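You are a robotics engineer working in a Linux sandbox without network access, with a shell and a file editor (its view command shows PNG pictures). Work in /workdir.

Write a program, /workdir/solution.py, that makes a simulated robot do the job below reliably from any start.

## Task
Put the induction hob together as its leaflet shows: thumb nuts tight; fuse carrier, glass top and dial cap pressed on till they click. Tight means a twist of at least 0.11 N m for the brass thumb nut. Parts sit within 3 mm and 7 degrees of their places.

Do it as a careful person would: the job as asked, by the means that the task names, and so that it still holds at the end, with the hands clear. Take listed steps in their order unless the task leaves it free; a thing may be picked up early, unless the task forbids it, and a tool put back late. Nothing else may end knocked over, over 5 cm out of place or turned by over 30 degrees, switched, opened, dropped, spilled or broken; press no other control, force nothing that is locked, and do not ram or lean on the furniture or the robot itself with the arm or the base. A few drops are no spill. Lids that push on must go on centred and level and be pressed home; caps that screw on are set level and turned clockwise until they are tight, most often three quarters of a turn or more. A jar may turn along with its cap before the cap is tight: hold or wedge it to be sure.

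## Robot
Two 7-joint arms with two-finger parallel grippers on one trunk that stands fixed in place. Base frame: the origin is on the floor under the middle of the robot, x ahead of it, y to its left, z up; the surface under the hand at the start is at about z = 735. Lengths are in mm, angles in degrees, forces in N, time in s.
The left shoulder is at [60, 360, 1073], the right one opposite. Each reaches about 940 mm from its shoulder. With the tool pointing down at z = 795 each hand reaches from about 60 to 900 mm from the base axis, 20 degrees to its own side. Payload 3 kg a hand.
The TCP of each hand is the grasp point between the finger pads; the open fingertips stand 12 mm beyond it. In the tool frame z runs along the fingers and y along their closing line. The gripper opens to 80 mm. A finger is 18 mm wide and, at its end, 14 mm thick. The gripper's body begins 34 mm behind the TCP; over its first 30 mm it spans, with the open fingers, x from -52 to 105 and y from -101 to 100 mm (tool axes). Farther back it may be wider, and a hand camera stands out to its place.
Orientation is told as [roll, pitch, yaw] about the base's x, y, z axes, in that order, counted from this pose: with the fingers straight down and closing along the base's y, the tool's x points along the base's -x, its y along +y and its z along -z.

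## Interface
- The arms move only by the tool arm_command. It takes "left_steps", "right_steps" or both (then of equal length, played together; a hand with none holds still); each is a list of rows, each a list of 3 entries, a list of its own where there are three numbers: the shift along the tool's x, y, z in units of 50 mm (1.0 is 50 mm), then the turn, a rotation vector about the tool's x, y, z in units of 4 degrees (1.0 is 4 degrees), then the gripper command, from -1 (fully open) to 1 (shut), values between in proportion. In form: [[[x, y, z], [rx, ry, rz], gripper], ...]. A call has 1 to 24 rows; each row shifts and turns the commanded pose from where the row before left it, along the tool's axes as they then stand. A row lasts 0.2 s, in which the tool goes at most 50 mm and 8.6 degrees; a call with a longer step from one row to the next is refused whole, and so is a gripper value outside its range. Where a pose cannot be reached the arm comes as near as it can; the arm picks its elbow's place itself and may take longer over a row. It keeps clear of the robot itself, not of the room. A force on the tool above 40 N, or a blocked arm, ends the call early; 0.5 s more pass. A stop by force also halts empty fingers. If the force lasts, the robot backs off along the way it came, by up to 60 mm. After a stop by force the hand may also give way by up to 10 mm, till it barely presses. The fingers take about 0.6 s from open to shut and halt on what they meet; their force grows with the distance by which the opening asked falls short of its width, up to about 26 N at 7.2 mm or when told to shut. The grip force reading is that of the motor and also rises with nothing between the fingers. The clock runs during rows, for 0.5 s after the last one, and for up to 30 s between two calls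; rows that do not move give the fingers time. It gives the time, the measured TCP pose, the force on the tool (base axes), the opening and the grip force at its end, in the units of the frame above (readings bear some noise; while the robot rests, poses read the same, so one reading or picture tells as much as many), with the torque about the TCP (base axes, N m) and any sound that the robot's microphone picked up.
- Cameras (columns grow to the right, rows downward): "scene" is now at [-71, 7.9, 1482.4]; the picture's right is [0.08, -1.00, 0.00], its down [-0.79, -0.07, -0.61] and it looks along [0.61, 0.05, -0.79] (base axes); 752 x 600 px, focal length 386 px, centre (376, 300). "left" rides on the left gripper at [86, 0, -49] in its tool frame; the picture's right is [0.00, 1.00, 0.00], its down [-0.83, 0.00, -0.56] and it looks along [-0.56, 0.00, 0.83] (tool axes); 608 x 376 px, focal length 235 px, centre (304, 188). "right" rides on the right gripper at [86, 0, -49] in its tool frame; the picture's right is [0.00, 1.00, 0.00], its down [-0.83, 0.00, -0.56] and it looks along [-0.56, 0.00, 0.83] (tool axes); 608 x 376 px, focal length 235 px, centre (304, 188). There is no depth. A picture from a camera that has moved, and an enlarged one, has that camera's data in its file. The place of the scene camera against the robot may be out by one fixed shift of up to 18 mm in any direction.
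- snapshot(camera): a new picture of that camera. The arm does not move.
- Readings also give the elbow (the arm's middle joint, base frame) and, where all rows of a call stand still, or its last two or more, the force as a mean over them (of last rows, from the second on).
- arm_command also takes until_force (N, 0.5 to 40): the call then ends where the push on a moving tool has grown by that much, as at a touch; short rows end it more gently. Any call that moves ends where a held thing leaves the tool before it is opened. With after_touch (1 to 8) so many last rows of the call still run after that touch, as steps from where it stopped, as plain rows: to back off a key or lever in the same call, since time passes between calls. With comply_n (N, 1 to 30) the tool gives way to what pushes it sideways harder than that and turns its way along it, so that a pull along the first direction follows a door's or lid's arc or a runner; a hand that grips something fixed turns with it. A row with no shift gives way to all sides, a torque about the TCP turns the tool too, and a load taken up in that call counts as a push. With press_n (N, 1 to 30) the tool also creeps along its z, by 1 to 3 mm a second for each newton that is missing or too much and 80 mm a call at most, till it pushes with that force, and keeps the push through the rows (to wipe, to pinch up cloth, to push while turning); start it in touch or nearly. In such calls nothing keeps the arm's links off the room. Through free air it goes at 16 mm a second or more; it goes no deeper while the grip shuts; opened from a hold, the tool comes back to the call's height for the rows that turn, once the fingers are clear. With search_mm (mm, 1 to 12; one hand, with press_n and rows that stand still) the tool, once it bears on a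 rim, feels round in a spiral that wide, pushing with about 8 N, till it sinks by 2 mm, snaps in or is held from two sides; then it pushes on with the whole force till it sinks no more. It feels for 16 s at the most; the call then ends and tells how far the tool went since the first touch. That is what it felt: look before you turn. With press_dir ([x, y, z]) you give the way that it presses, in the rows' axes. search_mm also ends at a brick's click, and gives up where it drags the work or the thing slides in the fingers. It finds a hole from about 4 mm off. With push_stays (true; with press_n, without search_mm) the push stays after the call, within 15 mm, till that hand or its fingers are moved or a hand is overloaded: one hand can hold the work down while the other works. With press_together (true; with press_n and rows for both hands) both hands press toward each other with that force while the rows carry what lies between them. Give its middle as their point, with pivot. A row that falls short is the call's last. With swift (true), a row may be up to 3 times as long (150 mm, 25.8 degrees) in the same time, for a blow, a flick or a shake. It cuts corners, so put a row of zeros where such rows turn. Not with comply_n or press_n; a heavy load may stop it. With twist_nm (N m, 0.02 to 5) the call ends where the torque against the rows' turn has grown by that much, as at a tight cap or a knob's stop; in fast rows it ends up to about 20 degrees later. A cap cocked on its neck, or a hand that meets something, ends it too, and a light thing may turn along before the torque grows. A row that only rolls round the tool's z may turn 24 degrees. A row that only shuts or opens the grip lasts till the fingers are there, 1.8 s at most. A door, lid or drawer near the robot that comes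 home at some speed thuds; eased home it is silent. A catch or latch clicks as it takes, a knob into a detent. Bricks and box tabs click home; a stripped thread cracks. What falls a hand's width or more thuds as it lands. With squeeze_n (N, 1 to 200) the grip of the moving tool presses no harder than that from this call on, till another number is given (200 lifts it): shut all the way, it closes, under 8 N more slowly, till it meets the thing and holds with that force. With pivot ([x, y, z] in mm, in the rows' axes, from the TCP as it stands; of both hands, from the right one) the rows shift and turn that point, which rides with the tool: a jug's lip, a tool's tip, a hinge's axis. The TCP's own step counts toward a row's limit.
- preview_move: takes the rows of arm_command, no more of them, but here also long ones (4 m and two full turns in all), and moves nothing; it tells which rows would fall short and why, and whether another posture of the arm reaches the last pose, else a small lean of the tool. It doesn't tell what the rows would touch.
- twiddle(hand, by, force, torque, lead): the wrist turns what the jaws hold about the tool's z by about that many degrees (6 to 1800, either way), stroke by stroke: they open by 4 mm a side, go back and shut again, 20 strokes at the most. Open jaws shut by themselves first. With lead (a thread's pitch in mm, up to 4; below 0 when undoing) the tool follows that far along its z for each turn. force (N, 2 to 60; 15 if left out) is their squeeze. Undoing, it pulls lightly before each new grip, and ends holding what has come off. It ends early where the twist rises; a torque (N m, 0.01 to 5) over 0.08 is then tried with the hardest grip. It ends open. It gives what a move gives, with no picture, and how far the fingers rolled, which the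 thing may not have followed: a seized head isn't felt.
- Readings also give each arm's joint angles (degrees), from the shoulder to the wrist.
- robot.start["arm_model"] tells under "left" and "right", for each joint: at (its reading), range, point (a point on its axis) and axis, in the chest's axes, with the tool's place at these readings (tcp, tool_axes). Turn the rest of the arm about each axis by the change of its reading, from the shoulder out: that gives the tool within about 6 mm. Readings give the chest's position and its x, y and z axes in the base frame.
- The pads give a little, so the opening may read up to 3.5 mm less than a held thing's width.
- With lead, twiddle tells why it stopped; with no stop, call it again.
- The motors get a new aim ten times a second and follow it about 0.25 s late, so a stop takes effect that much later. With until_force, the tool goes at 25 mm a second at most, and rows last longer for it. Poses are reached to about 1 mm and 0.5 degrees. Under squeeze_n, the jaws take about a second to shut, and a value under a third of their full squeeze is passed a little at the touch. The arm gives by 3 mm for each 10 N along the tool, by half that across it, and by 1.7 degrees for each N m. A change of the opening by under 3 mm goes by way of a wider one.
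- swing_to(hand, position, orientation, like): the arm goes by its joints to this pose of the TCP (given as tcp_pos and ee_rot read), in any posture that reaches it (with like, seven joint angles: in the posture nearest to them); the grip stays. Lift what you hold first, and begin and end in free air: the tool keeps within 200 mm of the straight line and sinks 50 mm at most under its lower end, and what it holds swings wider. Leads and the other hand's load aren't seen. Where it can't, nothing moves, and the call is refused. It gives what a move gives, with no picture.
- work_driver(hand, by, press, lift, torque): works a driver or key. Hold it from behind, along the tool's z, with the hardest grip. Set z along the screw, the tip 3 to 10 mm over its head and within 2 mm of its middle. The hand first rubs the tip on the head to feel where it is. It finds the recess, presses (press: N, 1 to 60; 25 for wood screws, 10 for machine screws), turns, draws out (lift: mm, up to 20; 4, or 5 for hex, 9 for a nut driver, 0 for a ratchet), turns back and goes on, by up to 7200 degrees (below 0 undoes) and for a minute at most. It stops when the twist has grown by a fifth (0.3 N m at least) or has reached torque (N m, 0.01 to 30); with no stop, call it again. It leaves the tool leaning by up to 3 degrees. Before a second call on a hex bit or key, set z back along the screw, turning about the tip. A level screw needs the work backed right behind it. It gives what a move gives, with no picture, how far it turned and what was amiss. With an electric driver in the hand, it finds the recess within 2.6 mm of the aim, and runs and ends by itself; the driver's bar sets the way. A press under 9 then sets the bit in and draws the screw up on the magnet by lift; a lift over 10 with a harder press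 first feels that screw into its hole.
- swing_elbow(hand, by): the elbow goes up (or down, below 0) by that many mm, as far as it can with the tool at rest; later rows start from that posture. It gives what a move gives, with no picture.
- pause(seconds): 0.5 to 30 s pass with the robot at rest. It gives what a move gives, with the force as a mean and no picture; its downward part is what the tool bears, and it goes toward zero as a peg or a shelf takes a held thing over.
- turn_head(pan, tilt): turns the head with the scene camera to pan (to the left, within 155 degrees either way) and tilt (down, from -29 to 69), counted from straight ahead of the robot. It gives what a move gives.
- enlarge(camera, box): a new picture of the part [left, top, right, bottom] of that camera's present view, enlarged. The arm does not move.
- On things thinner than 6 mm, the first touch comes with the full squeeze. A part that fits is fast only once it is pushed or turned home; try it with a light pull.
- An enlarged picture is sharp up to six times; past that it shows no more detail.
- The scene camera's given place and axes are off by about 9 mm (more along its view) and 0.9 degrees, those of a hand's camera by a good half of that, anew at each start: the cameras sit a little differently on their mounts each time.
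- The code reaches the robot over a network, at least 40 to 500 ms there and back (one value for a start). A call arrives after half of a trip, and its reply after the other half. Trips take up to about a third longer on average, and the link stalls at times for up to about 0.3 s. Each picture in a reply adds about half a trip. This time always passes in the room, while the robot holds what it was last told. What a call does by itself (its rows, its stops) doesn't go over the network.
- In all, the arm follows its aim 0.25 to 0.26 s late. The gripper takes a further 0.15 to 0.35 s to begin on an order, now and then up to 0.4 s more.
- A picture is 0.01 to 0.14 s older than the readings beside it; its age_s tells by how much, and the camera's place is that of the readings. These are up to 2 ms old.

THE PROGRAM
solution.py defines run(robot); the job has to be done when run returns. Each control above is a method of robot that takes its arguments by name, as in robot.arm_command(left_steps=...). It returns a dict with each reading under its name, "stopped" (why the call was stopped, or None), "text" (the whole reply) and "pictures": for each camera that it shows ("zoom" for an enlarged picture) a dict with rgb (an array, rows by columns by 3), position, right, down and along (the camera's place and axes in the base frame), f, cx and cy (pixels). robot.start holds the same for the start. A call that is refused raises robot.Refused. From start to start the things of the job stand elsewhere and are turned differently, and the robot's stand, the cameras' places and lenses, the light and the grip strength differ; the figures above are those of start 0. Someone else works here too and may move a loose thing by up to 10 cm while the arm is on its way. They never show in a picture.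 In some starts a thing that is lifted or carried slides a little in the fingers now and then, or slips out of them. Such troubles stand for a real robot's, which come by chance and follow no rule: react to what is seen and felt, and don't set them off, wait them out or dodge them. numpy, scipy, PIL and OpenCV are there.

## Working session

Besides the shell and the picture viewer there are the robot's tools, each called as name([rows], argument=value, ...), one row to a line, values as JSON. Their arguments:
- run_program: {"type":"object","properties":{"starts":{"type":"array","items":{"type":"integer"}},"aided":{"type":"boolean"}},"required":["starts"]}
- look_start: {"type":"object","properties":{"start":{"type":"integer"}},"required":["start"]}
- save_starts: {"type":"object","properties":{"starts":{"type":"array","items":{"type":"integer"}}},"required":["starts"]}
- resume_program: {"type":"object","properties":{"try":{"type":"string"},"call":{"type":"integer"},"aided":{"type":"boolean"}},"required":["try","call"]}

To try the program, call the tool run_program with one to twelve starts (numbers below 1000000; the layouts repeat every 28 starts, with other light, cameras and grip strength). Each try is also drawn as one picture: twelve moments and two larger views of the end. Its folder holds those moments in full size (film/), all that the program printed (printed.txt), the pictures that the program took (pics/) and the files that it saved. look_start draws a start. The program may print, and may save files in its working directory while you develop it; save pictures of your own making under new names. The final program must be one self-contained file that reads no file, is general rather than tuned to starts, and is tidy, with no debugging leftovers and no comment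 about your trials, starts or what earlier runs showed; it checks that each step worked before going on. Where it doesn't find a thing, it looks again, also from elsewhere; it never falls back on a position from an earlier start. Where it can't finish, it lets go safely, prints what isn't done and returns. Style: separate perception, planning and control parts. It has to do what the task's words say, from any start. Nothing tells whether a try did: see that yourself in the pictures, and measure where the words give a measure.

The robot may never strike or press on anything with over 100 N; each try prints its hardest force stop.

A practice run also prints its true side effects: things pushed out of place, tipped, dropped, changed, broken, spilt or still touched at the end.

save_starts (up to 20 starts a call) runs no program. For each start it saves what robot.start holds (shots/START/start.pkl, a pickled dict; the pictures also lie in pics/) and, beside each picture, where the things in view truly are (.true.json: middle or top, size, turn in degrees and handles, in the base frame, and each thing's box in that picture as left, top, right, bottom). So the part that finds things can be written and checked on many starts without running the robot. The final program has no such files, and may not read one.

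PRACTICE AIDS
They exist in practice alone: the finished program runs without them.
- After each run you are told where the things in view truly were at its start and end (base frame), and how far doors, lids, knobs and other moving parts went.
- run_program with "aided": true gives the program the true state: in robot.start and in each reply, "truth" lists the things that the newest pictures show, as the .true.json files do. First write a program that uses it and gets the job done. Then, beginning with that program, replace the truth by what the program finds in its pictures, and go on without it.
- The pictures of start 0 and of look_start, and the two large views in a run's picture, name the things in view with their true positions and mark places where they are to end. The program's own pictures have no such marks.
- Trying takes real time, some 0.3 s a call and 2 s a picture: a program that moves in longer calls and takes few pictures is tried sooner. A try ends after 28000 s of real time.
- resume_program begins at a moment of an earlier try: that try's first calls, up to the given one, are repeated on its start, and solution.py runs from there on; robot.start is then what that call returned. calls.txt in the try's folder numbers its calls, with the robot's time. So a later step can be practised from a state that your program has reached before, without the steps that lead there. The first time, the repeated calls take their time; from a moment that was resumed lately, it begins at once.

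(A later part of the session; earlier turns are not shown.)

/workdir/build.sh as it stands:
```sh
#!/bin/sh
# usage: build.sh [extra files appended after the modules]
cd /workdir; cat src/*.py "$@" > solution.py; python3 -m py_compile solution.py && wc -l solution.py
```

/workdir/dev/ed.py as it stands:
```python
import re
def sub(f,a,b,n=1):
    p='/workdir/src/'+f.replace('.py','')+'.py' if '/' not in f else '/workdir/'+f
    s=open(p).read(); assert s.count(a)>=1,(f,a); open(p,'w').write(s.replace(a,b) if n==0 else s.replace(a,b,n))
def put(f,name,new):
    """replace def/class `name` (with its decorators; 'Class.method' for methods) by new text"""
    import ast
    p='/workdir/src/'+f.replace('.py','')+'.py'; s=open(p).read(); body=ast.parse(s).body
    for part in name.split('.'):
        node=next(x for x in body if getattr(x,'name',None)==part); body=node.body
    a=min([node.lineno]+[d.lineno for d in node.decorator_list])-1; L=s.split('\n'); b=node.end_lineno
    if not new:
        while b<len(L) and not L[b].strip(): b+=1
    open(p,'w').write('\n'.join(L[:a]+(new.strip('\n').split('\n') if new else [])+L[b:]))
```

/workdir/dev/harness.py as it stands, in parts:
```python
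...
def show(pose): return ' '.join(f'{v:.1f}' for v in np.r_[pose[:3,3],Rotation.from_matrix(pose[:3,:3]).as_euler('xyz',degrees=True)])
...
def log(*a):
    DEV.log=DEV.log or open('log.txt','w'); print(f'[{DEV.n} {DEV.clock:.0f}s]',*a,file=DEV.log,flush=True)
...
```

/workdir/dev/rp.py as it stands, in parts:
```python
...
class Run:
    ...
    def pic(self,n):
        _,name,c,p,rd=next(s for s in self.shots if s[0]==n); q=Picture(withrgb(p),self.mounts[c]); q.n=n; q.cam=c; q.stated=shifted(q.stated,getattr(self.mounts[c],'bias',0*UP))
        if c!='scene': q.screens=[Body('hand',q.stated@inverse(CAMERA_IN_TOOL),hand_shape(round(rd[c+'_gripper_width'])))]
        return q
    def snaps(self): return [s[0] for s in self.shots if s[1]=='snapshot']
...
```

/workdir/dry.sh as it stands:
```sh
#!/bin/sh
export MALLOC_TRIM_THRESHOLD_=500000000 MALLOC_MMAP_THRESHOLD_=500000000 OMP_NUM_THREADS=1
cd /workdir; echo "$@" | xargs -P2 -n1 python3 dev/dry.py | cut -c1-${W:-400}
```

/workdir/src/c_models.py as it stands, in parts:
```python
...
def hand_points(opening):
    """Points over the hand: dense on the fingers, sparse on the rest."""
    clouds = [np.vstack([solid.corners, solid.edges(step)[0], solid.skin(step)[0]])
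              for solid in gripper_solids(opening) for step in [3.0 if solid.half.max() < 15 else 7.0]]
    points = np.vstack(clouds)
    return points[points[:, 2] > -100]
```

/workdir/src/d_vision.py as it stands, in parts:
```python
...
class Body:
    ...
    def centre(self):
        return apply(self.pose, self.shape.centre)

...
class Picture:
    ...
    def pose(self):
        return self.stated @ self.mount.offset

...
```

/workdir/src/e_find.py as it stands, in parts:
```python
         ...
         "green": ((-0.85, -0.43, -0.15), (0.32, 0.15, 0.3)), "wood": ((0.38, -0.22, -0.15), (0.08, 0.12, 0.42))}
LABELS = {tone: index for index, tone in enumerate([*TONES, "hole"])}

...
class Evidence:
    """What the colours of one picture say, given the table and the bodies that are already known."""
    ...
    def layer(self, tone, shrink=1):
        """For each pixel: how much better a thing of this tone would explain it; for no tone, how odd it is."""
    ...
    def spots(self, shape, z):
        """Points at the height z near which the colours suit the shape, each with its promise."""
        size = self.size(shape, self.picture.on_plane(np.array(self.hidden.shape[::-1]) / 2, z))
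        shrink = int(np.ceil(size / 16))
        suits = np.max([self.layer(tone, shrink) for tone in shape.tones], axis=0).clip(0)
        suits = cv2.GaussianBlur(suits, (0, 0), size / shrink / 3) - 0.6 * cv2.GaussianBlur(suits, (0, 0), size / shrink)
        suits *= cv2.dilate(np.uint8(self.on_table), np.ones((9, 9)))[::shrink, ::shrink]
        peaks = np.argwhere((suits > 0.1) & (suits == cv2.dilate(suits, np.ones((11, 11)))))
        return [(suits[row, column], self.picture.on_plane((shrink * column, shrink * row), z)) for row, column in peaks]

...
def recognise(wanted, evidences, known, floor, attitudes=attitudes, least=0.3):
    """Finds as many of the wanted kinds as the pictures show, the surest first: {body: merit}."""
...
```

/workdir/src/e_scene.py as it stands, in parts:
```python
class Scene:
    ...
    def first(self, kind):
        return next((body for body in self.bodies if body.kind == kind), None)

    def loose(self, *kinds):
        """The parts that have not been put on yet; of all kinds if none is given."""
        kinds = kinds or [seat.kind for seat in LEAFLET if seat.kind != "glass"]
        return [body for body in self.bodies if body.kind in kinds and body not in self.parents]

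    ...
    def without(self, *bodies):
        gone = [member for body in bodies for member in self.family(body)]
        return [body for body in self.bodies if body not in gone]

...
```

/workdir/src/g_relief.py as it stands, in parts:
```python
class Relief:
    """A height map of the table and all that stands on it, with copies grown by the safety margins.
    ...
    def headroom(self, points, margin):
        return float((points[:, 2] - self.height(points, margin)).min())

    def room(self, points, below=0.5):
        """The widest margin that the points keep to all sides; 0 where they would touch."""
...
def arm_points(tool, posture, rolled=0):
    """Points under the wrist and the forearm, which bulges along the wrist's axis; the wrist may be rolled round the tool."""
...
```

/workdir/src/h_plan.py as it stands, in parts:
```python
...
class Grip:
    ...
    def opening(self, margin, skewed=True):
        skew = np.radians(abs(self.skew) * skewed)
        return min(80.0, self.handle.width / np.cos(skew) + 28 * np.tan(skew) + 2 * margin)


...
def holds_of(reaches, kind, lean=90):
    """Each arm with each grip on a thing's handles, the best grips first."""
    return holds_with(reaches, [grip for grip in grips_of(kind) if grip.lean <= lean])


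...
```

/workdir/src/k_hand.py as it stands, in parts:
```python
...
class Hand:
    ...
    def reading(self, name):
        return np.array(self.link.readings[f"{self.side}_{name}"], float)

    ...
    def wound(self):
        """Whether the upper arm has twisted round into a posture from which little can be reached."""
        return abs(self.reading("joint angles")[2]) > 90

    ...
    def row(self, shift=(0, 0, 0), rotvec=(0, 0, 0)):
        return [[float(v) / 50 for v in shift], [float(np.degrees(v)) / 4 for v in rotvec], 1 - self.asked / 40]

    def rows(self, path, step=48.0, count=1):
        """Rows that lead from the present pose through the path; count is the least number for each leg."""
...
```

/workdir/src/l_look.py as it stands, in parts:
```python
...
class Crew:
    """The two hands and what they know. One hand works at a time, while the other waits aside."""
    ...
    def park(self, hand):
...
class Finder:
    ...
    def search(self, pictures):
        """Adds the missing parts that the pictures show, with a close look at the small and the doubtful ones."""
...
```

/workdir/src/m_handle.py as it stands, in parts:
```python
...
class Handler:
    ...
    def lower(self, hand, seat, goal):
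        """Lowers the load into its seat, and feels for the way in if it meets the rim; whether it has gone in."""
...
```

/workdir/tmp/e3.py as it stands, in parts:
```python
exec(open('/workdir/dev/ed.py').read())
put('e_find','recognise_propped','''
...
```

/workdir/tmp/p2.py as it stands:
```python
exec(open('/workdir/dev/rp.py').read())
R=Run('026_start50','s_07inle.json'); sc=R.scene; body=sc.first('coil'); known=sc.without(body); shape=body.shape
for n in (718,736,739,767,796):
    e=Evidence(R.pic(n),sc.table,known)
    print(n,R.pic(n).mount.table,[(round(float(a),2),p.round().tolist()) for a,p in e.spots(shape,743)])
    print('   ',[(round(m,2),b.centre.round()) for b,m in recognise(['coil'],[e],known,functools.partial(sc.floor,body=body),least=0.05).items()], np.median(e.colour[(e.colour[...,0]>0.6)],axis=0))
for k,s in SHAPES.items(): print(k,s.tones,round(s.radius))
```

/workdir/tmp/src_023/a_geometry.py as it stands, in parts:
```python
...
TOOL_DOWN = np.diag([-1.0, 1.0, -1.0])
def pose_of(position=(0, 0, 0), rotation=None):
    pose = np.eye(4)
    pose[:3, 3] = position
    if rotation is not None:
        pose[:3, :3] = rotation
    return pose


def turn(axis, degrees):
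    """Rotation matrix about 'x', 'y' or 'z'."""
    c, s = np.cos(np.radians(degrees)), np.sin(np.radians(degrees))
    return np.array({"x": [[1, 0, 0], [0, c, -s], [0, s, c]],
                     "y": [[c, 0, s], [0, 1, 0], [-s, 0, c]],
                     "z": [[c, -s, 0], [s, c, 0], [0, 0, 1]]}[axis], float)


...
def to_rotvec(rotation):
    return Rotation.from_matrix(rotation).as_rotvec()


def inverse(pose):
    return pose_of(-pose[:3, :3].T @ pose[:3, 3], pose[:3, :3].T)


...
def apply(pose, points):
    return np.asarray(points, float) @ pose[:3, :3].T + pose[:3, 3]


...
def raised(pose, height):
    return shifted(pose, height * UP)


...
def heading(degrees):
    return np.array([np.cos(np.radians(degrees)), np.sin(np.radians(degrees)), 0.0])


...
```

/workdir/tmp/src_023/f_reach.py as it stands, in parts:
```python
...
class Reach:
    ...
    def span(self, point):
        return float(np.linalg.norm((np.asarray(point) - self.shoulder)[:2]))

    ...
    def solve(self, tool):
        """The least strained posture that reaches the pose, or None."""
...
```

```bash
cd /workdir && python3 - <<'EOF'
exec(open('/workdir/dev/ed.py').read())
sub('e_find','''        suits = np.max([self.layer(tone, shrink) for tone in shape.tones], axis=0).clip(0)
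''','''        tones = [tone for tone in shape.tones if tone in VIVID] or shape.tones
        suits = np.max([self.layer(tone, shrink) for tone in tones], axis=0).clip(0)
''')
sub('e_find','''LABELS = {''','''VIVID = ("copper", "yellow", "green")
LABELS = {''')
EOF
python3 tmp/p2.py | head -10; cat dev/sv.py
```

```text
718 [-0.18 -0.21  5.06] [(0.37, [964.0, 174.0, 743.0])]
    [(np.float64(0.58), array([900., 166., 744.]))] [ 0.94 -0.46 -1.3 ]
736 [-0.18 -0.23  5.03] [(0.25, [903.0, 187.0, 743.0])]
    [(np.float64(0.59), array([903., 182., 744.]))] [ 1.12 -0.46 -1.6 ]
739 [-0.17 -0.18  5.19] [(0.24, [901.0, 169.0, 743.0])]
    [(np.float64(0.63), array([903., 182., 744.]))] [ 1.09 -0.55 -1.73]
767 [-0.17 -0.19  5.24] [(0.19, [887.0, 189.0, 743.0])]
    [(np.float64(0.63), array([904., 182., 744.]))] [ 1.14 -0.51 -1.9 ]
796 [-0.17 -0.21  5.18] [(0.23, [894.0, 189.0, 743.0])]
    [(np.float64(0.6), array([904., 182., 744.]))] [ 1.13 -0.49 -1.81]
from core import *
TZ=735.4
def bodies_from(T):
    out=[]
    for t in T:
        k=NAMES.get(t['name'])
        if k is None or t['tilt']>1: continue
        P=flat_pose(*t['centre'][:2],0,t['yaw']); c=SHAPES[k].centre; z=t['foot_top_z'][0]
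        z=TZ if z<736 else z+0.4
        b=Body(k,P@pose_of((-c[0],-c[1],z)))
        if not any(o.kind==k and distance(o.pose,b.pose)<20 for o in out) and z<800: out.append(b)
    return out
if __name__=='__main__':
  for s in (0,4,5,8,9):
    P,T,M=loadsurvey(f'../runs/017_start{s}'); B=bodies_from(T)
    for cam in ('left','right'):
        Q=[p for p in P if p.cam==cam and p.tag[0] in('whole','under')]
        rel=np.array([show(inverse(p.screens[0].pose@CAMERA_IN_TOOL)@p.stated) for p in Q])
        print(s,cam,len(Q),rel.mean(0),rel.std(0),np.std([p.stated[:3,3]-(p.screens[0].pose@CAMERA_IN_TOOL)[:3,3] for p in Q],0))
    t=time.time(); W=[p for p in P if p.tag[0]=='whole']; big=[b for b in B if b.kind in('base','glass','main board','key board','coil','bracket','rotor')]
    r=fit({b:Belief((2,2,.5,.03,.03,1)) for b in big},W,B,(8,4,2,1),[M['left'],M['right']]); print([round(v.borne,2) for v in r.values()],round(time.time()-t,1),show(M['left'].offset),show(M['right'].offset))
    pickle.dump({k:m.offset for k,m in M.items()},open(f'../tmp/mount{s}.pkl','wb'))
def load(s):
    P,T,M=loadsurvey(f'../runs/017_start{s}')
    for k,v in pickle.load(open(f'../tmp/mount{s}.pkl','rb')).items(): M[k].offset=v
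    return P,bodies_from(T)
def rect(p,frame,hx,hy,k=2.):
    X,Y=np.meshgrid(np.arange(-hx,hx,1/k),np.arange(hy,-hy,-1/k)); im=gam(sample(p.rgb[...,::-1].copy(),p.project(apply(frame,np.stack([X,Y,0*X],-1)))),.8)
    for x in range(-hx//20*20+20,hx,20):
        for y in range(-hy//20*20+20,hy,20): cv2.circle(im,(int((x+hx)*k),int((hy-y)*k)),3 if x==0==y else 1,(255,255,0),-1)
    return im
def load2(s):
    P,T,M=loadsurvey(f'../runs/017_start{s}')
    for k,v in pickle.load(open(f'../tmp/mount{s}.pkl','rb')).items(): M[k].offset=v
    return P,[Body(k,p) for k,p,b in pickle.load(open(f'../tmp/bodies{s}.pkl','rb'))],M
def draw(p,B,k=2):
    im=cv2.resize(gam(p.rgb[...,::-1],.8),None,fx=k,fy=k,interpolation=cv2.INTER_CUBIC)
    for b in B:
        m=EdgeMatch(b,p,B,1.0)
        if not len(m.pixels): continue
        ok=m.misses(.7)[1]>.14
        for q,o in zip((m.pixels+.5)*k-.5,ok): cv2.circle(im,(int(q[0]*16),int(q[1]*16)),10,(255,255,0) if o else (255,0,255),-1,cv2.LINE_AA,4)
    return im
```

```bash
cd /workdir && cat > tmp/p3.py <<'EOF'
exec(open('/workdir/dev/rp.py').read())
for run in sys.argv[1:]:
    R=Run(run); sc=R.scene; kinds=['coil','main board','key board','rack']; known=[b for b in sc.bodies if b.kind in('glass','base','leaflet','rest','column')]
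    L=open(f'/workdir/runs/{run}/log.txt').read(); import re; nv=int(re.search(r'recognise glass (\d+) views',L)[1])
    ev=[Evidence(R.pic(n),sc.table) for n in R.snaps()[2:2+nv]]; ref={k:sc.first(k) for k in kinds}; sc.bodies=known
    f=recognise(kinds,ev,known,sc.floor)
    print(run,[(b.kind[:4],round(float(m),2),ref[b.kind] and round(float(np.linalg.norm(b.centre-ref[b.kind].centre)))) for b,m in f.items()], re.search(r'recognise  \d+ views: (.*)',L)[1][:110])
EOF
ls runs | grep -E "^02[45]" | xargs -P2 -n5 python3 tmp/p3.py
```

```text
024_start37 [('key ', 0.79, 0), ('rack', 0.7, 0), ('main', 0.7, 0), ('coil', 0.65, 0)] key board 0.79 @372,-489, rack 0.70 @453,-244, main board 0.70 @417,-334, coil 0.65 @846,-263
024_start39 [('rack', 0.77, 0), ('key ', 0.75, 0), ('coil', 0.63, 0), ('main', 0.64, 0)] rack 0.77 @632,-60, key board 0.75 @786,-272, coil 0.64 @920,186, main board 0.64 @667,-186
024_start41 [('key ', 0.73, 0), ('coil', 0.64, 0), ('rack', 0.61, 0), ('main', 0.61, 0)] key board 0.72 @429,-408, coil 0.64 @824,-278, rack 0.62 @442,-233, main board 0.61 @424,-323
024_start42 [('key ', 0.86, 0), ('main', 0.69, 0), ('rack', 0.67, 0), ('coil', 0.64, 0)] key board 0.86 @730,-238, main board 0.69 @677,-71, rack 0.67 @611,-7, coil 0.63 @888,226
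024_start44 [('coil', 0.64, 0), ('key ', 0.65, 0), ('rack', 0.58, 0), ('main', 0.56, 0)] coil 0.64 @888,155, key board 0.66 @706,-307, rack 0.59 @630,-60, main board 0.56 @659,-149
024_start28 [('main', 0.69, 2), ('rack', 0.66, 1), ('coil', 0.64, 0), ('key ', 0.65, 1)] main board 0.69 @633,-121, coil 0.64 @845,197, key board 0.65 @670,-190, rack 0.63 @588,-43
024_start31 [('key ', 0.75, 0), ('coil', 0.64, 0), ('main', 0.62, 0)] key board 0.74 @417,-436, coil 0.63 @838,-218, main board 0.62 @451,-285
024_start34 [('rack', 0.84, 0), ('key ', 0.82, 0), ('main', 0.72, 0), ('coil', 0.64, 0)] rack 0.84 @597,-25, key board 0.82 @753,-225, main board 0.72 @666,-83, coil 0.64 @859,194
024_start35 [('rack', 0.83, 0), ('key ', 0.78, 0), ('main', 0.65, 0), ('coil', 0.62, 0)] rack 0.83 @597,-24, key board 0.77 @736,-239, main board 0.65 @618,-123, coil 0.62 @858,202
024_start36 [('key ', 0.84, 0), ('coil', 0.65, 0), ('main', 0.67, 0), ('rack', 0.51, 0)] key board 0.84 @810,-180, coil 0.65 @928,264, main board 0.66 @733,-54, rack 0.51 @669,47
025_start40 [('rack', 0.75, 1), ('coil', 0.68, 0), ('key ', 0.63, 0), ('main', 0.63, 0)] rack 0.73 @632,-60, coil 0.68 @913,180, key board 0.63 @694,-224, main board 0.63 @654,-159
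025_start43 [('rack', 0.68, 0), ('key ', 0.69, 0), ('coil', 0.64, 0), ('main', 0.59, 1)] key board 0.69 @711,-215, rack 0.67 @632,-59, coil 0.64 @887,156, main board 0.59 @655,-150
025_start45 [('key ', 0.81, 0), ('rack', 0.69, 0), ('main', 0.66, 0), ('coil', 0.61, 0)] key board 0.81 @733,-266, rack 0.69 @579,-34, main board 0.66 @628,-144, coil 0.61 @868,203
025_start46 [('rack', 0.83, 0), ('key ', 0.71, 0), ('coil', 0.63, 0), ('main', 0.62, 0)] rack 0.83 @633,11, key board 0.70 @705,-170, coil 0.64 @930,253, main board 0.62 @656,-108
025_start47 [('key ', 0.73, 0), ('coil', 0.66, 0), ('main', 0.63, 0), ('rack', 0.61, 0)] key board 0.74 @749,-253, coil 0.66 @888,155, main board 0.64 @654,-159, rack 0.61 @629,-51
025_start48 [('key ', 0.85, 0), ('rack', 0.83, 0), ('main', 0.67, 0), ('coil', 0.57, 0)] key board 0.85 @723,-251, rack 0.82 @596,-24, main board 0.67 @614,-115, coil 0.57 @916,248
025_start49 [('key ', 0.83, 0), ('rack', 0.75, 0), ('coil', 0.64, 0), ('main', 0.64, 0)] key board 0.83 @812,-216, rack 0.74 @632,-60, coil 0.64 @888,155, main board 0.64 @644,-165
025_start50 [('key ', 0.77, 0), ('rack', 0.69, 0), ('main', 0.69, 0), ('coil', 0.65, 0)] key board 0.77 @728,-323, rack 0.69 @621,-73, main board 0.69 @644,-188, coil 0.65 @899,166
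025_start51 [('key ', 0.73, 0), ('rack', 0.67, 0), ('main', 0.65, 0), ('coil', 0.61, 0)] key board 0.73 @725,-181, rack 0.67 @630,7, main board 0.65 @661,-78, coil 0.59 @922,266
025_start52 [('key ', 0.81, 0), ('coil', 0.66, 0), ('rack', 0.65, 0), ('main', 0.64, 0)] key board 0.81 @790,-256, coil 0.66 @908,168, rack 0.64 @610,-65, main board 0.64 @654,-159
```

```bash
cd /workdir && cat dev/dry.py | head -70; cat tmp/known | tr '\n' ' '
```

```text
"""kinematic dry run of the job: python3 dev/dry.py RUN_startS[:seed] ...  (seed shuffles the small parts)"""
exec(open('/workdir/dev/core.py').read())
import traceback
V=os.environ.get('V'); OUT=[]
def note(*a):
    OUT.append(' '.join(map(str,a)))
    if V: print('  ',*a)
class Robot:
    class Refused(Exception): pass
def play(self,rows,**k):
    for s,r,_ in rows: self._tool=squared(self._tool@pose_of(np.multiply(s,50),from_rotvec(np.radians(np.multiply(r,4)))))
    return dict(stopped=None,text='')
def reading(self,name):
    p=self.reach.solve(self._tool); self._j=p.joints if p else getattr(self,'_j',np.zeros(7)); return self._j
Hand.play=play; Hand.reading=reading; Hand.tool=property(lambda s:s._tool); Hand.wound=False
Hand.opening=property(lambda s:s.grip.handle.width if s.load else s.asked); Hand.spans=lambda s,w:True; Hand.pictures=lambda s,*a:[]; Hand.snapshot=lambda s:None
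def swing(self,goal,*a): self._tool=goal; note('swing')
Hand.swing=swing; Link.clicked=lambda s:True
Finder.confirm=lambda s,b,p:s.scene.ground(b); Finder.follow=lambda *a:None; Handler.see_parent=lambda *a:None; Scene.refit=lambda *a,**k:True
def see_load(s,hand,*a): s.scene.move(hand.load,hand.tool@hand.hold); return True
Handler.see_load=see_load; Handler.error=lambda *a:(0,0)
def lower(s,hand,seat,goal): hand._tool=raised(goal,hand.grip.handle.short)@inverse(hand.hold); return True
Handler.lower=lower
def tighten(s,body,seat,hand): s.let_go(hand,45); return hand
Handler.tighten=tighten
def pmove(s,goals,*a,**k):
    if k.get('press_together'): goals=s.spread(goals,-6)
    for h,g in zip(s.hands,goals): h._tool=g
    return dict(stopped=None,text='')
Pair.move=pmove; Pair.squeeze=property(lambda s:s.SQUEEZES[s.body.kind]); Pair.lower=lambda s,goal,*a:s.carry(raised(goal,0)@pose_of(np.r_[RNG.uniform(-2,2,2),0]*(s.body.kind=='glass' and goal[2,3]<770)))
def confirm(s,b,p):
    if b.kind=='glass' and getattr(b,'_at',None) is not b.pose and tilt_of(b.pose)<.3: s.scene.move(b,b.pose@pose_of(np.r_[RNG.uniform(-1.2,1.2,2),0]))
    s.scene.ground(b); b._at=b.pose
Finder.confirm=confirm
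def inspect(s,spot,kinds,known,*a,**k):
    if s.crew.view(spot,210) is None: note('NOVIEW'); return []
    g=s.scene.first('glass'); out=[b for b in HID if np.linalg.norm((b.centre-spot)[:2])<75 and abs(apply(inverse(g.pose),b.centre)[0])>160]
    for b in out: HID.remove(b)
    return out
Finder.inspect=inspect; Finder.overview=lambda s:[]; Finder.search=lambda s,p:None
def wrapf(cls,name,f):
    o=getattr(cls,name)
    def g(*a,**k): f(*a); return o(*a,**k)
    setattr(cls,name,g)
wrapf(Handler,'grasp',lambda s,h,b,g,o:note(f'{b.kind[:4]}{h.side[0].upper()}{g.lean or ""}'+(f'@{h.reach.span(b.centre):.0f}' if h.reach.span(b.centre)>800 else '')))
wrapf(Handler,'set_down',lambda s,h,g:note('>'))
wrapf(Pair,'take',lambda s,b,g:note('PAIR'+b.kind[0]))
_i=Trouble.__init__
def ti(s,*a): _i(s,*a); note('[!'+a[0].replace('there is no free place for the','noplace')+' @'+' '.join(f.name for f in traceback.extract_stack()[-4:-1] if f.name not in('g','__init__','put_aside'))+']')
Trouble.__init__=ti
def setup(run,seed=None):
    global HID,RNG
    RNG=np.random.default_rng(seed or 0); d=json.load(open(f'/workdir/runs/{run}/s_survey.json')); robot=Robot()
    robot.start=json.load(open('/workdir/runs/024_start28/s_survey.json'))['start'] if 'start' not in d else d['start']
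    crew=Crew.__new__(Crew); crew.link=Link(robot); crew.hands=[Hand(crew.link,s) for s in('left','right')]; crew.reaches=[h.reach for h in crew.hands]; crew._relief=None,None; crew.surveyed=True
    crew.scene=sc=Scene(Table(*map(np.array,d['table']))); dz=735-sc.table.z; sc.table.pose[2,3]=735; sc.bodies=[Body(k,np.array(p)) for k,p,_ in d['bodies'] if k in SHAPES]
    for b in sc.bodies:
        if b.kind!='column': b.pose=raised(b.pose,dz)
    sc.first('glass').pose[2,3]=763; sc.first('base').pose[2,3]=735; rest=sc.first('rest'); rest.pose[2,3]=735
    if not sc.first('column'): sc.bodies+=[Body('column',pose_of(r.shoulder-360*UP)) for r in crew.reaches]
    T=[t for f in sorted(glob.glob(f'/workdir/runs/{run}/s_clear.json')) for t in json.load(open(f))['truth']]; HID=[]; slots=[(140,90),(-140,-85),(140,-90),(-135,80)]
    for kind in sc.missing():
        c=[t for t in T if NAMES.get(t['name'])==kind and abs(t['foot_top_z'][0]-735)<1.5 and np.all(np.abs(apply(inverse(rest.pose),t['centre'])[:2])<(165,125)) and all(np.linalg.norm(b.centre-t['centre'])>15 for b in HID+sc.loose())]
        spot,yaw=(np.r_[c[0]['centre'][:2],735],c[0]['yaw']) if c else (apply(rest.pose,(*slots[len(HID)],0)),30)
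        HID.append(Body(kind,resting(kind,np.eye(3),spot,yaw)))
    if seed:
        for group in (('guide','grille','rotor','bracket'),('fuse','inlet','nut','cap','sensor','display','sink'),('coil','main board','key board')):
            B=[b for b in sc.loose(*group) if b.pose[2,3]<736]; spots=[b.centre*(1,1,0)+735*UP for b in B]
            for _ in range(300):
                new=[Body(b.kind,resting(b.kind,np.eye(3),spots[k]+np.r_[RNG.uniform(-12,12,2),0],RNG.uniform(0,360))) for b,k in zip(B,RNG.permutation(len(B)))]
024_start28 023_start1 023_start2 023_start4 023_start5 024_start34 024_start35 024_start36 024_start37 023_start10 024_start39 024_start41 024_start42 024_start44 
```

```bash
cd /workdir && time W=260 ./dry.sh 025_start40 025_start43 025_start45 025_start46 025_start48 025_start49 025_start50 024_start37 024_start41 024_start44
```

```text
40 OK 33s 5 fuseR> inleR> coilL38@872> baseL> guidR rotoL bracL mainR fuseR sinkL> sinkL grilR inleR coilL10 sensL28@865 nutR nutR nutR key R dispR PAIRb PAIRg capL
43 OK 39s 7 PAIRg nutR> PAIRg sensR10> PAIRg fuseR47@848> baseL> guidR10 rotoL bracL mainR fuseR sinkL> sinkL grilR inleR28 coilL28@852> coilL sensR nutL nutL19> nutL nutR key R dispR PAIRb PAIRg capR
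45 OK 37s 6 PAIRg PAIRg nutR10> capR10> grilR38> PAIRg baseL> guidR28@818 rotoR bracL mainR fuseR sinkR10 grilR inleL19> inleL coilL10@823 sensR nutL nutR10> nutR nutR key R dispR PAIRb PAIRg capR10
46 OK 36s 4 PAIRg PAIRg sensL10> PAIRg baseL> guidL rotoR19@832 bracL mainR fuseR sinkR grilR inleR coilL38@877> coilL sensL nutR nutL nutL28> nutL key R dispR PAIRb PAIRg capR
48 OK 31s 3 [!noplace nut @clear_crowded clear_away] PAIRg nutL19> PAIRg baseL> guidL rotoL10@812 bracL mainR fuseR10 sinkL grilR inleR28 coilL28@863> coilL sensR nutR nutL nutR key R dispL19 PAIRb PAIRg capR
49 OK 27s 3 baseL> guidR19@816 rotoL bracL mainR fuseR sinkR grilR inleL> inleL coilL28@853> coilL sensR10 nutR nutL nutL key R dispR19@811 PAIRb PAIRg capR
50 OK 42s 8 [!noplace nut @clear_crowded clear_away] PAIRg nutR10> PAIRg sensR> PAIRg baseL> guidR10 rotoL bracL mainR fuseR10> fuseR sinkL> sinkL grilR19@825 inleL> inleL coilL38@861> coilL sensR nutR nutL10> nutL nutL key R dispR PAIRb PAIRg capL
37 OK 51s 8 inleL19> PAIRg PAIRg nutR10> dispR10> PAIRg baseR10@816> guidR10 rotoR bracL mainL fuseR28> fuseR sinkR> sinkR grilR19 inleR> inleR coilR sensR nutL28@858> nutL nutL nutR key R dispR PAIRb PAIRg capL10
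41 FAIL 32s 4 PAIRg PAIRg nutR10> PAIRg [!noplace display @clear_crowded clear_away] baseR> guidR rotoR bracL10 mainL fuseL10 sinkR19> sinkL grilR inleL> inleL coilR sensR nutL nutL nutR key R [!noplace display @seat fetch] [!noplace display @seat fetch]
44 OK 52s 10 [!noplace display @clear_crowded clear_away] [!noplace inlet @clear_crowded clear_away] PAIRg [!noplace display @clear_crowded clear_away] [!noplace inlet @clear_crowded clear_away] nutR> PAIRg dispL10> inleR> PAIRg mainL> grilR19@817> guidR47@883
real	3m31.064s
user	6m21.149s
sys	0m6.340s
```

```bash
cd /workdir && sed -n 70,120p dev/dry.py; grep -nE "END|TROUBLE|GIVE|Error|grasp disp|clear_away" runs/024_start41/log.txt | cut -c1-200; cat > tmp/p4.py <<'EOF'
exec(open('/workdir/dev/rp.py').read())
R=Run('024_start41'); sc=R.scene; b=sc.first('display'); print(show(b.pose),[r.span(b.centre) for r in R.reaches],apply(inverse(sc.first('rest').pose),b.centre))
for o in sc.bodies:
    if np.linalg.norm(o.centre-b.centre)<260: print(o.kind,o.centre.round())
EOF
python3 tmp/p4.py
```

```text
                new=[Body(b.kind,resting(b.kind,np.eye(3),spots[k]+np.r_[RNG.uniform(-12,12,2),0],RNG.uniform(0,360))) for b,k in zip(B,RNG.permutation(len(B)))]
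                if all(Relief(sc.table,sc.without(*B)+[o for o in new if o is not n]).room(n.cloud[::3]+UP*3)>=6 and sc.table.inset(n.cloud).min()>5 and min(r.span(n.centre) for r in crew.reaches)<880 for n in new):
                    for b,n in zip(B,new): b.pose=n.pose
                    break
    for h in crew.hands: h._tool=h.reach.from_polar((550,-12*h.reach.sign,1335,0,0,33*h.reach.sign))
    return crew,Job(crew)
if __name__=='__main__':
  for arg in sys.argv[1:]:
    run,_,seed=arg.partition(':'); OUT.clear(); t=time.time(); crew,job=setup(run,int(seed or 0)); job.TRIES=2
    try:
        job.run(); ok='OK'
        if plan_press(crew.reaches,job.glass,crew.relief()) is None: note('NOPRESS')
    except Trouble: ok='FAIL'
    except Exception: ok='CRASH'; note(traceback.format_exc()[-600:])
    print(arg[4:].replace('start',''),ok,f'{time.time()-t:.0f}s',OUT.count('>'),' '.join(o for o in OUT if V or len(o)>7 or o[:4]=='PAIR' or ok=='' ) if os.environ.get('Q') else ' '.join(OUT).replace(' >','>'),flush=True)
54:[131 253s] TROUBLE the hands can't hold the glass on its way @ clear_round_glass:2822 shift_glass:2805 lay:2677 take:2607
57:[132 256s] TROUBLE the hands can't hold the glass on its way @ clear_round_glass:2822 shift_glass:2805 lay:2677 take:2607
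60:[133 258s] TROUBLE the hands can't hold the glass on its way @ clear_round_glass:2822 shift_glass:2805 lay:2677 take:2607
61:[133 258s] GIVE UP g ()
64:[133 258s] TROUBLE the hands can't hold the glass on its way @ clear_round_glass:2822 shift_glass:2805 lay:2677 take:2607
67:[133 258s] TROUBLE the hands can't hold the glass on its way @ clear_round_glass:2822 shift_glass:2805 lay:2677 take:2607
70:[133 258s] TROUBLE the hands can't hold the glass on its way @ clear_round_glass:2822 shift_glass:2805 lay:2677 take:2607
71:[133 258s] GIVE UP g ()
72:[135 266s] END undone ['guide', 'rotor', 'bracket', 'main board', 'fuse', 'sink', 'grille', 'inlet', 'coil', 'sensor', 'nut', 'nut', 'nut', 'key board', 'display', 'glass', 'cap']
[ 288.72 -415.46  735.01   -0.      0.     82.16] [808.540851322487, 235.5415125209706] [ 23.03 381.12   9.01]
key board [ 429. -408.  752.]
rack [ 442. -233.  740.]
main board [ 424. -323.  747.]
guide [ 390. -503.  749.]
grille [ 528. -474.  747.]
display [ 289. -415.  744.]
fuse [ 312. -276.  745.]
```

```bash
cd /workdir && cat >> tmp/p4.py <<'EOF'
for gone in ([],sc.loose()):
  rel=Relief(sc.table,sc.without(b,*gone)); print('---')
  for reach,g in holds_of(R.reaches,'display'):
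    tool=b.pose@g.entry; room=rel.room(apply(tool,hand_points(round(g.opening(3))))); p=reach.solve(tool)
    if p and room and g.skew==0: print(reach.sign,round(reach.span(tool[:3,3])),g.lean,g.handle.width,room,p.joints.round(),round(p.slack),[round(rel.headroom(arm_points(tool,p,r),14)) for r in (0,-22,22,-30,30,-60,60)])
EOF
python3 tmp/p4.py | tail -n +9 | head -50; grep -n "leant" runs/025_start43/log.txt | cut -c1-330 | head -4
```

```text
---
1 236 0 19.6 14 [-55.  31.  54. 170.  70. -26. -66.] 4 [-215, -233, -171, -215, -144, -215, 108]
1 236 0 19.6 14 [-55.  31.  54. 170.  70. -26. 114.] 4 [-215, -233, -171, -215, -144, -215, 108]
1 236 0 37.6 14 [ -60.   32.   58.  169.   76.  -28. -162.] 5 [-209, -209, -164, -226, -94, -209, 115]
1 236 0 37.6 14 [-60.  32.  58. 169.  76. -28.  18.] 5 [-209, -209, -164, -226, -94, -209, 115]
1 236 10 19.6 14 [-72.  19.  39. 168. -69.  17.  43.] 6 [-196, -154, -153, -78, -155, 107, -154]
-1 808 10 19.6 3 [ 79.  79. -10.  38.  -0.  60.  70.] 3 [-253, -255, -231, -255, -228, -250, 107]
-1 808 10 19.6 14 [  79.   79.  -10.   38.   -0.   60. -110.] 3 [-253, -255, -231, -255, -228, -250, 107]
1 236 10 19.6 14 [ -72.   19.   39.  168.  -69.   17. -137.] 6 [-196, -154, -153, -78, -155, 107, -154]
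1 236 0 19.6 14 [-60.  32.  58. 169.  76. -28. -72.] 5 [-209, -209, -164, -226, -94, -209, 115]
1 236 0 19.6 14 [-60.  32.  58. 169.  76. -28. 108.] 5 [-209, -209, -164, -226, -94, -209, 115]
-1 809 10 37.6 14 [  56.   75.   32.   52.  -33.   51. -194.] 15 [-222, -215, 114, -212, 114, -215, 114]
1 236 10 37.6 14 [ -29.   25.   39.  169.   76.  -26. -149.] 5 [-217, -209, -179, -206, -105, -210, 114]
1 236 10 37.6 14 [-39.  20.  -4. 165. -95. -10. -30.] 9 [-217, -101, -209, 114, -206, 114, -211]
1 236 10 37.6 14 [-62.  24.  56. 165.  95. -10.  -6.] 9 [-150, -200, 114, -202, 114, -213, 114]
-1 809 10 37.6 14 [ 70.  71.   5.  54.  -0.  47. -26.] 20 [-218, -211, -180, -208, 114, -212, 114]
1 236 10 37.6 14 [-29.  25.  39. 169.  76. -26.  31.] 5 [-217, -209, -179, -206, -105, -210, 114]
1 237 19 19.6 14 [-78.  22.  49. 165. -53.  29.  32.] 9 [-68, -67, 85, 85, 85, 85, 66]
-1 808 19 19.6 14 [  79.   74.   -4.   48.  -18.   53. -100.] 12 [-273, -279, -244, -280, -239, -278, -180]
1 237 19 19.6 6 [ -78.   22.   49.  165.  -53.   29. -148.] 9 [-68, -67, 85, 85, 85, 85, 66]
1 235 10 19.6 14 [-83.  20.  49. 169. -70.  21.  43.] 5 [-190, -147, -147, -72, -148, 114, -148]
-1 809 10 19.6 6 [ 79.  78. -10.  39.  -0.  60.  70.] 4 [-247, -249, -224, -249, -222, -243, 114]
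-1 809 10 19.6 14 [  79.   78.  -10.   39.   -0.   60. -110.] 4 [-247, -249, -224, -249, -222, -243, 114]
1 235 10 19.6 14 [ -83.   20.   49.  169.  -70.   21. -137.] 5 [-190, -147, -147, -72, -148, 114, -148]
-1 810 19 37.6 14 [  49.   74.   37.   63.  -40.   37. -191.] 18 [-197, -228, 109, -222, 109, -203, 96]
1 236 19 37.6 14 [  36.   25.  -11.  165.   94.  -11. -150.] 9 [-230, -215, -119, -210, 109, -218, 109]
1 235 19 37.6 14 [ -58.   14.   45.  170.   76.    9. -171.] 4 [-194, -207, -140, -212, -61, -187, 109]
1 235 19 37.6 14 [-58.  14.  45. 170.  76.   9.   9.] 4 [-194, -207, -140, -212, -61, -187, 109]
-1 810 19 37.6 14 [ 72.  66.   2.  65.  12.  32. -35.] 33 [-226, -212, -196, -206, 109, -215, 109]
1 236 19 37.6 14 [ 36.  25. -11. 165.  94. -11.  30.] 9 [-230, -215, -119, -210, 109, -218, 109]
1 237 28 19.6 14 [ -4.  14.  -8. 163.  -0.  31.  -4.] 11 [76, 76, 76, 76, 76, 76, 76]
-1 808 28 19.6 14 [ 78.  73.  -1.  52. -34.  51. -89.] 17 [-291, -304, -255, -307, -248, -309, -243]
1 237 28 19.6 3 [  -4.   14.   -8.  163.   -0.   31. -184.] 11 [76, 76, 76, 76, 76, 76, 76]
1 234 19 19.6 14 [-84.  22.  54. 166. -53.  31.  32.] 8 [-62, -61, 72, -62, 72, 92, 70]
-1 809 19 19.6 1 [ 78.  74.  -4.  48. -18.  53.  80.] 12 [-266, -273, -238, -274, -233, -271, -174]
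-1 809 19 19.6 14 [  78.   74.   -4.   48.  -18.   53. -100.] 12 [-266, -273, -238, -274, -233, -271, -174]
1 234 19 19.6 14 [ -84.   22.   54.  166.  -53.   31. -148.] 8 [-62, -61, 72, -62, 72, 92, 70]
-1 809 28 37.6 14 [  44.   74.   39.   70.  -44.   25. -189.] 20 [83, -246, 98, -239, 77, -210, 71]
1 236 28 37.6 14 [ 56.  21. -60. 170. -76.  11.  -8.] 4 [-195, -108, -214, -60, -221, 98, -206]
1 235 28 37.6 14 [  36.   17.  -51.  167.   84.   41. -179.] 7 [-190, -207, -59, -214, 100, -166, 100]
1 235 28 37.6 14 [ 36.  17. -51. 167.  84.  41.   1.] 7 [-190, -207, -59, -214, 100, -166, 100]
-1 809 28 37.6 14 [ 74.  64.  -0.  72.  32.  22. -51.] 35 [-227, -206, -248, -200, -211, -206, 98]
1 236 28 37.6 14 [  56.   21.  -60.  170.  -76.   11. -188.] 4 [-195, -108, -214, -60, -221, 98, -206]
1 238 38 19.6 14 [ -4.  18.  -7. 157.   0.  44.  -4.] 17 [62, 62, 62, 62, 62, 62, 62]
-1 808 38 19.6 14 [ 87.  73. -15.  55. -32.  48. -83.] 21 [-316, -336, -301, -341, -301, -347, -301]
1 235 28 19.6 14 [ -3.  12.  -9. 164.   0.  32.  -4.] 10 [83, 83, 83, 83, 83, 83, 83]
-1 809 28 19.6 14 [ 78.  72.  -1.  52. -34.  51. -89.] 17 [-285, -298, -249, -301, -242, -303, -236]
1 235 28 19.6 3 [  -3.   12.   -9.  164.   -0.   32. -184.] 10 [83, 83, 83, 83, 83, 83, 83]
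-1 807 38 37.6 14 [ 83.  65. -11.  72.  74.  21.  98.] 21 [-208, -192, -234, -185, -244, -237, 20]
1 235 38 37.6 14 [-45.  17.  43. 167. -86.  50.   0.] 7 [-151, -61, -218, 84, -227, 84, -221]
130:[273 454s]   . arm_c ('until_force', 6) r z 762.0 F [-1.3, -0.3, -0.6] w 42.1  the right forearm leant on something, up to 12 N
132:[274 456s]   . arm_c r z 807.3 F [0.3, -0.2, 0.0] w 42.1  the right forearm leant on something, up to 12 N
```

```bash
cd /workdir && python3 tmp/p4.py | tail -n +9 | awk '/---/{n++} n==1' | grep -E "^-1" | grep -vE "\] [0-9]+ \[-" ; grep -n "column" -A3 src/c_models.py | head -20; grep -n "grasp fuse" -B3 -A6 runs/025_start43/log.txt | cut -c1-250 | head -14
```

```text
-1 809 28 37.6 14 [  44.   74.   39.   70.  -44.   25. -189.] 20 [83, -246, 98, -239, 77, -210, 71]
-1 806 47 37.6 14 [66. 65. 14. 72. 78.  9. 76.] 34 [50, 50, -223, -224, -233, -226, -233]
129:def column_solids():
130-    """The robot's arm up to its shoulder."""
131-    return [rod(0, 0, 100, 0, 420, "white")]
132-
--
160:    ("rest", rest_solids, 4.0), ("leaflet", leaflet_solids, 8.0), ("column", column_solids, 30.0),
161-    ("ring", ring_solids, 4.0))}
162-
163-# The least turn about its upright axis that leaves a thing as it was; 0 for round things.
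126-[264 431s] clear_away fuse [-98. 437.  10.]
127-[270 450s]   fit fuse 0.94 d -0.3 0.2 0.0 0.0 -0.0 -0.1
128-[270 450s]   fit fuse 0.94 d -0.0 -0.0 0.0 0.0 -0.0 -0.0
129:[270 450s] grasp fuse right lean 47 skew 0 handle 30 open 42 vs truth [-0.5 -0.3  0.6] yaw -0.1 tilt 0
130-[273 454s]   . arm_c ('until_force', 6) r z 762.0 F [-1.3, -0.3, -0.6] w 42.1  the right forearm leant on something, up to 12 N
131-[273 454s] TROUBLE the right hand does not get to its goal @ put_aside:2363 take:2410 grasp:2420 feel:2029 fail:2017
132-[274 456s]   . arm_c r z 807.3 F [0.3, -0.2, 0.0] w 42.1  the right forearm leant on something, up to 12 N
133-[274 456s] shift_glass 0.0
134-[274 456s] clear_away fuse [-98. 437.  10.]
135-[274 456s] TROUBLE there is no free place for the fuse @ clear_round_glass:2877 clear_crowded:2850 clear_away:2845 put_aside:2365
```

```bash
cd /workdir && cat > dev/t9.py <<'EOF'

def run(robot):
    crew=Crew(robot); h=crew.hands[1]; r=h.reach; crew.park(crew.hands[0])
    for b in (-15,25,60):
      for span in (200,240,280):
        out=[]
        for lean in (0,10,19,28,38):
          s=''
          for roll in (0,90,180):
            rot=turn('z',b)@turn('y',lean)@turn('z',roll)@TOOL_DOWN
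            tool=pose_of((*(r.shoulder+span*heading(b))[:2],750),rot); p=r.solve(tool)
            if p is None or p.slack<2: s+='-'; continue
            arc=r.arc(h.tool,h.reading('joint angles'),raised(tool,120),p.joints)
            path=[arc[k] for k in np.linspace(0,len(arc)-1,8).astype(int)[1:]]+[tool]; rows=[]; last=h.tool
            for q in path: c=inverse(last)@q; rows.append(h.row(c[:3,3],to_rotvec(c[:3,:3]))); last=q
            t=robot.preview_move(right_steps=rows)['text']
            bad='short' in t and 'no row' not in t.lower(); s+='X' if bad else 'o'
            log(b,span,lean,roll,p.joints.round(),t[:400].replace('\n',' | '))
          out.append(s)
        print(b,span,out)
EOF
./build.sh dev/harness.py dev/t9.py
```

```text
3192 solution.py
```

run_program(starts=[41], aided=true)

```text
start 41: the program ran to its end; ended at 17 s after 127 calls; force stops 0; side effects: none; picture: runs/027_start41/film.png
truly, at the start (base frame, mm): hob base middle [787.0, -48.0, 761.0], turned -179.0 degrees; hob fan rotor middle [647.0, -299.0, 743.0], turned -148.0 degrees; hob fan bracket middle [805.0, 106.0, 741.0], turned 171.0 degrees; air guide middle [391.0, -503.0, 748.0], turned 127.0 degrees; hob main board middle [423.0, -323.0, 746.0], turned 176.0 degrees; hob heat sink middle [504.0, -236.0, 753.0], turned 179.0 degrees; mains inlet middle [427.0, 134.0, 745.0], turned 171.0 degrees; vent grille middle [528.0, -474.0, 747.0], turned 98.0 degrees; hob coil middle [825.0, -278.0, 744.0], turned 180.0 degrees; heat sensor middle [550.0, -429.0, 743.0], turned -142.0 degrees; green key board middle [429.0, -408.0, 752.0], turned -92.0 degrees; display module middle [288.0, -416.0, 744.0], turned 82.0 degrees; red fuse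 carrier middle [313.0, -276.0, 744.0], turned 78.0 degrees; brass thumb nut middle [706.0, 96.0, 741.0], turned -3.0 degrees; brass thumb nut middle [603.0, 23.0, 741.0], turned 112.0 degrees; brass thumb nut middle [553.0, 96.0, 741.0], turned -77.0 degrees
truly, at the end (base frame, mm): hob base middle [787.0, -48.0, 761.0], turned -179.0 degrees; hob fan rotor middle [647.0, -299.0, 743.0], turned -148.0 degrees; hob fan bracket middle [805.0, 106.0, 741.0], turned 171.0 degrees; air guide middle [391.0, -503.0, 748.0], turned 127.0 degrees; hob main board middle [423.0, -323.0, 746.0], turned 176.0 degrees; hob heat sink middle [504.0, -236.0, 753.0], turned 179.0 degrees; mains inlet middle [427.0, 134.0, 745.0], turned 171.0 degrees; vent grille middle [528.0, -474.0, 747.0], turned 98.0 degrees; hob coil middle [825.0, -278.0, 744.0], turned 180.0 degrees; heat sensor middle [550.0, -429.0, 743.0], turned -142.0 degrees; green key board middle [429.0, -408.0, 752.0], turned -92.0 degrees; display module middle [288.0, -416.0, 744.0], turned 82.0 degrees; red fuse carrier middle [313.0, -276.0, 744.0], turned 78.0 degrees; brass thumb nut middle [706.0, 96.0, 741.0], turned -3.0 degrees; brass thumb nut middle [603.0, 23.0, 741.0], turned 112.0 degrees; brass thumb nut middle [553.0, 96.0, 741.0], turned -77.0 degrees
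-15 200 ['---', 'XXX', 'ooX', 'ooo', 'ooo']
-15 240 ['XXX', 'ooX', 'ooo', 'ooo', 'ooo']
-15 280 ['ooX', 'ooo', 'ooo', 'ooo', 'ooo']
25 200 ['---', 'XXX', 'ooX', 'ooo', 'ooo']
25 240 ['XXX', 'ooX', 'ooo', 'ooo', 'ooo']
25 280 ['ooX', 'ooo', 'ooo', 'ooo', 'ooo']
60 200 ['---', 'XXX', 'XoX', 'XoX', 'XXX']
60 240 ['XXX', 'XoX', 'XoX', 'XoX', 'XoX']
60 280 ['XoX', 'XoX', 'XoX', 'XoX', 'XoX']
```

```bash
cd /workdir && grep -E "^\[0 0s\]|^\[[0-9]+ [0-9]+s\] (25|60) " runs/027_start41/log.txt | grep -E "short" | cut -c1-330 | awk 'NR%3==1' | head -16
```

```text
[1 4s] 25 200 10 0 [-16.  36.  53. 162. 100. -27. -90.] right hand would fall short: row 7, 8 (row 7: joint 2, 4 at its end (1 is at the shoulder); short by 32.0 mm and 4.0 degrees; another posture of the arm reaches the last pose)
[1 4s] 25 200 19 180 [ -58.   32.   56.  168.  -73.   37. -132.] right hand would fall short: row 7, 8 (row 7: the arm would meet the robot's body; short by 10.0 mm and 9.0 degrees; another posture of the arm reaches the last pose)
[1 4s] 25 240 0 180 [  66.   32.  -52.  169.  -69.  -27. -120.] right hand would fall short: row 7, 8 (row 7: joint 2, 4 at its end (1 is at the shoulder); short by 27.0 mm and 28.0 degrees; another posture of the arm reaches the last pose)
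[1 4s] 60 200 10 0 [ 19.  36.  53. 162. 100. -27. -90.] right hand would fall short: row 7, 8 (row 7: joint 2, 4 at its end (1 is at the shoulder); short by 44.0 mm and 9.0 degrees; no clear posture reaches the last pose from here; it does with the tool turned by [7.0, 13.0, -3.0] degrees about the base axes)
[1 4s] 60 200 19 0 [143.  32. -56. 168.  73.  37. -48.] right hand would fall short: row 8 (row 8: the arm would meet the robot's body; short by 9.0 mm and 0.0 degrees; no clear posture reaches the last pose from here; it does with the tool turned by [7.0, 12.0, -5.0] degrees about the base axes)
[1 4s] 60 200 28 180 [  60.   13.    0.  169.    0.   26. -180.] right hand would fall short: row 8 (row 8: the arm would meet the robot's body; short by 9.0 mm and 0.0 degrees; no clear posture reaches the last pose from here; it does with the tool turned by [7.0, 11.0, -7.0] degrees about the base axes)
[1 4s] 60 200 38 180 [  60.   17.   -0.  162.   -0.   39. -180.] right hand would fall short: row 8 (row 8: the arm would meet the robot's body; short by 9.0 mm and 0.0 degrees; no clear posture reaches the last pose from here; it does with the tool turned by [12.0, 20.0, -18.0] degrees about the base axes)
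[1 4s] 60 240 0 180 [ 101.   32.  -52.  169.  -69.  -27. -120.] right hand would fall short: row 7, 8 (row 7: joint 2, 4 at its end (1 is at the shoulder); short by 41.0 mm and 32.0 degrees; no clear posture reaches the last pose from here; it does with the tool turned by [8.0, 13.0, 0.0] degrees about the base axes)
[1 4s] 60 240 19 0 [121.  23. -45. 164.  52.  28. -36.] right hand would fall short: row 8 (row 8: the arm would meet the robot's body; short by 9.0 mm and 0.0 degrees; no clear posture reaches the last pose from here; it does with the tool turned by [7.0, 12.0, -5.0] degrees about the base axes)
[1 4s] 60 240 28 180 [  60.   16.   -0.  163.   -0.   30. -180.] right hand would fall short: row 8 (row 8: the arm would meet the robot's body; short by 9.0 mm and 0.0 degrees; no clear posture reaches the last pose from here; it does with the tool turned by [7.0, 11.0, -7.0] degrees about the base axes)
[1 4s] 60 280 0 0 [ 49.  24.  26. 157.  98. -10. -84.] right hand would fall short: row 8 (row 8: the arm would meet the robot's body; short by 7.0 mm and 0.0 degrees; no clear posture reaches the last pose from here; it does with the tool turned by [-4.0, 14.0, 0.0] degrees about the base axes)
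[1 4s] 60 280 10 180 [  19.   19.   26.  163.  -51.   14. -144.] right hand would fall short: row 8 (row 8: the arm would meet the robot's body; short by 7.0 mm and 0.0 degrees; no clear posture reaches the last pose from here; it does with the tool turned by [7.0, 13.0, -3.0] degrees about the base axes)
[1 4s] 60 280 28 0 [ 60.  18.  -0. 156.  -0.  34.   0.] right hand would fall short: row 8 (row 8: the arm would meet the robot's body; short by 9.0 mm and 0.0 degrees; no clear posture reaches the last pose from here; it does with the tool turned by [7.0, 11.0, -7.0] degrees about the base axes)
[1 4s] 60 280 38 180 [  60.   22.   -0.  149.    0.   47. -180.] right hand would fall short: row 8 (row 8: the arm would meet the robot's body; short by 9.0 mm and 0.0 degrees; no clear posture reaches the last pose from here; it does with the tool turned by [6.0, 10.0, -9.0] degrees about the base axes)
```

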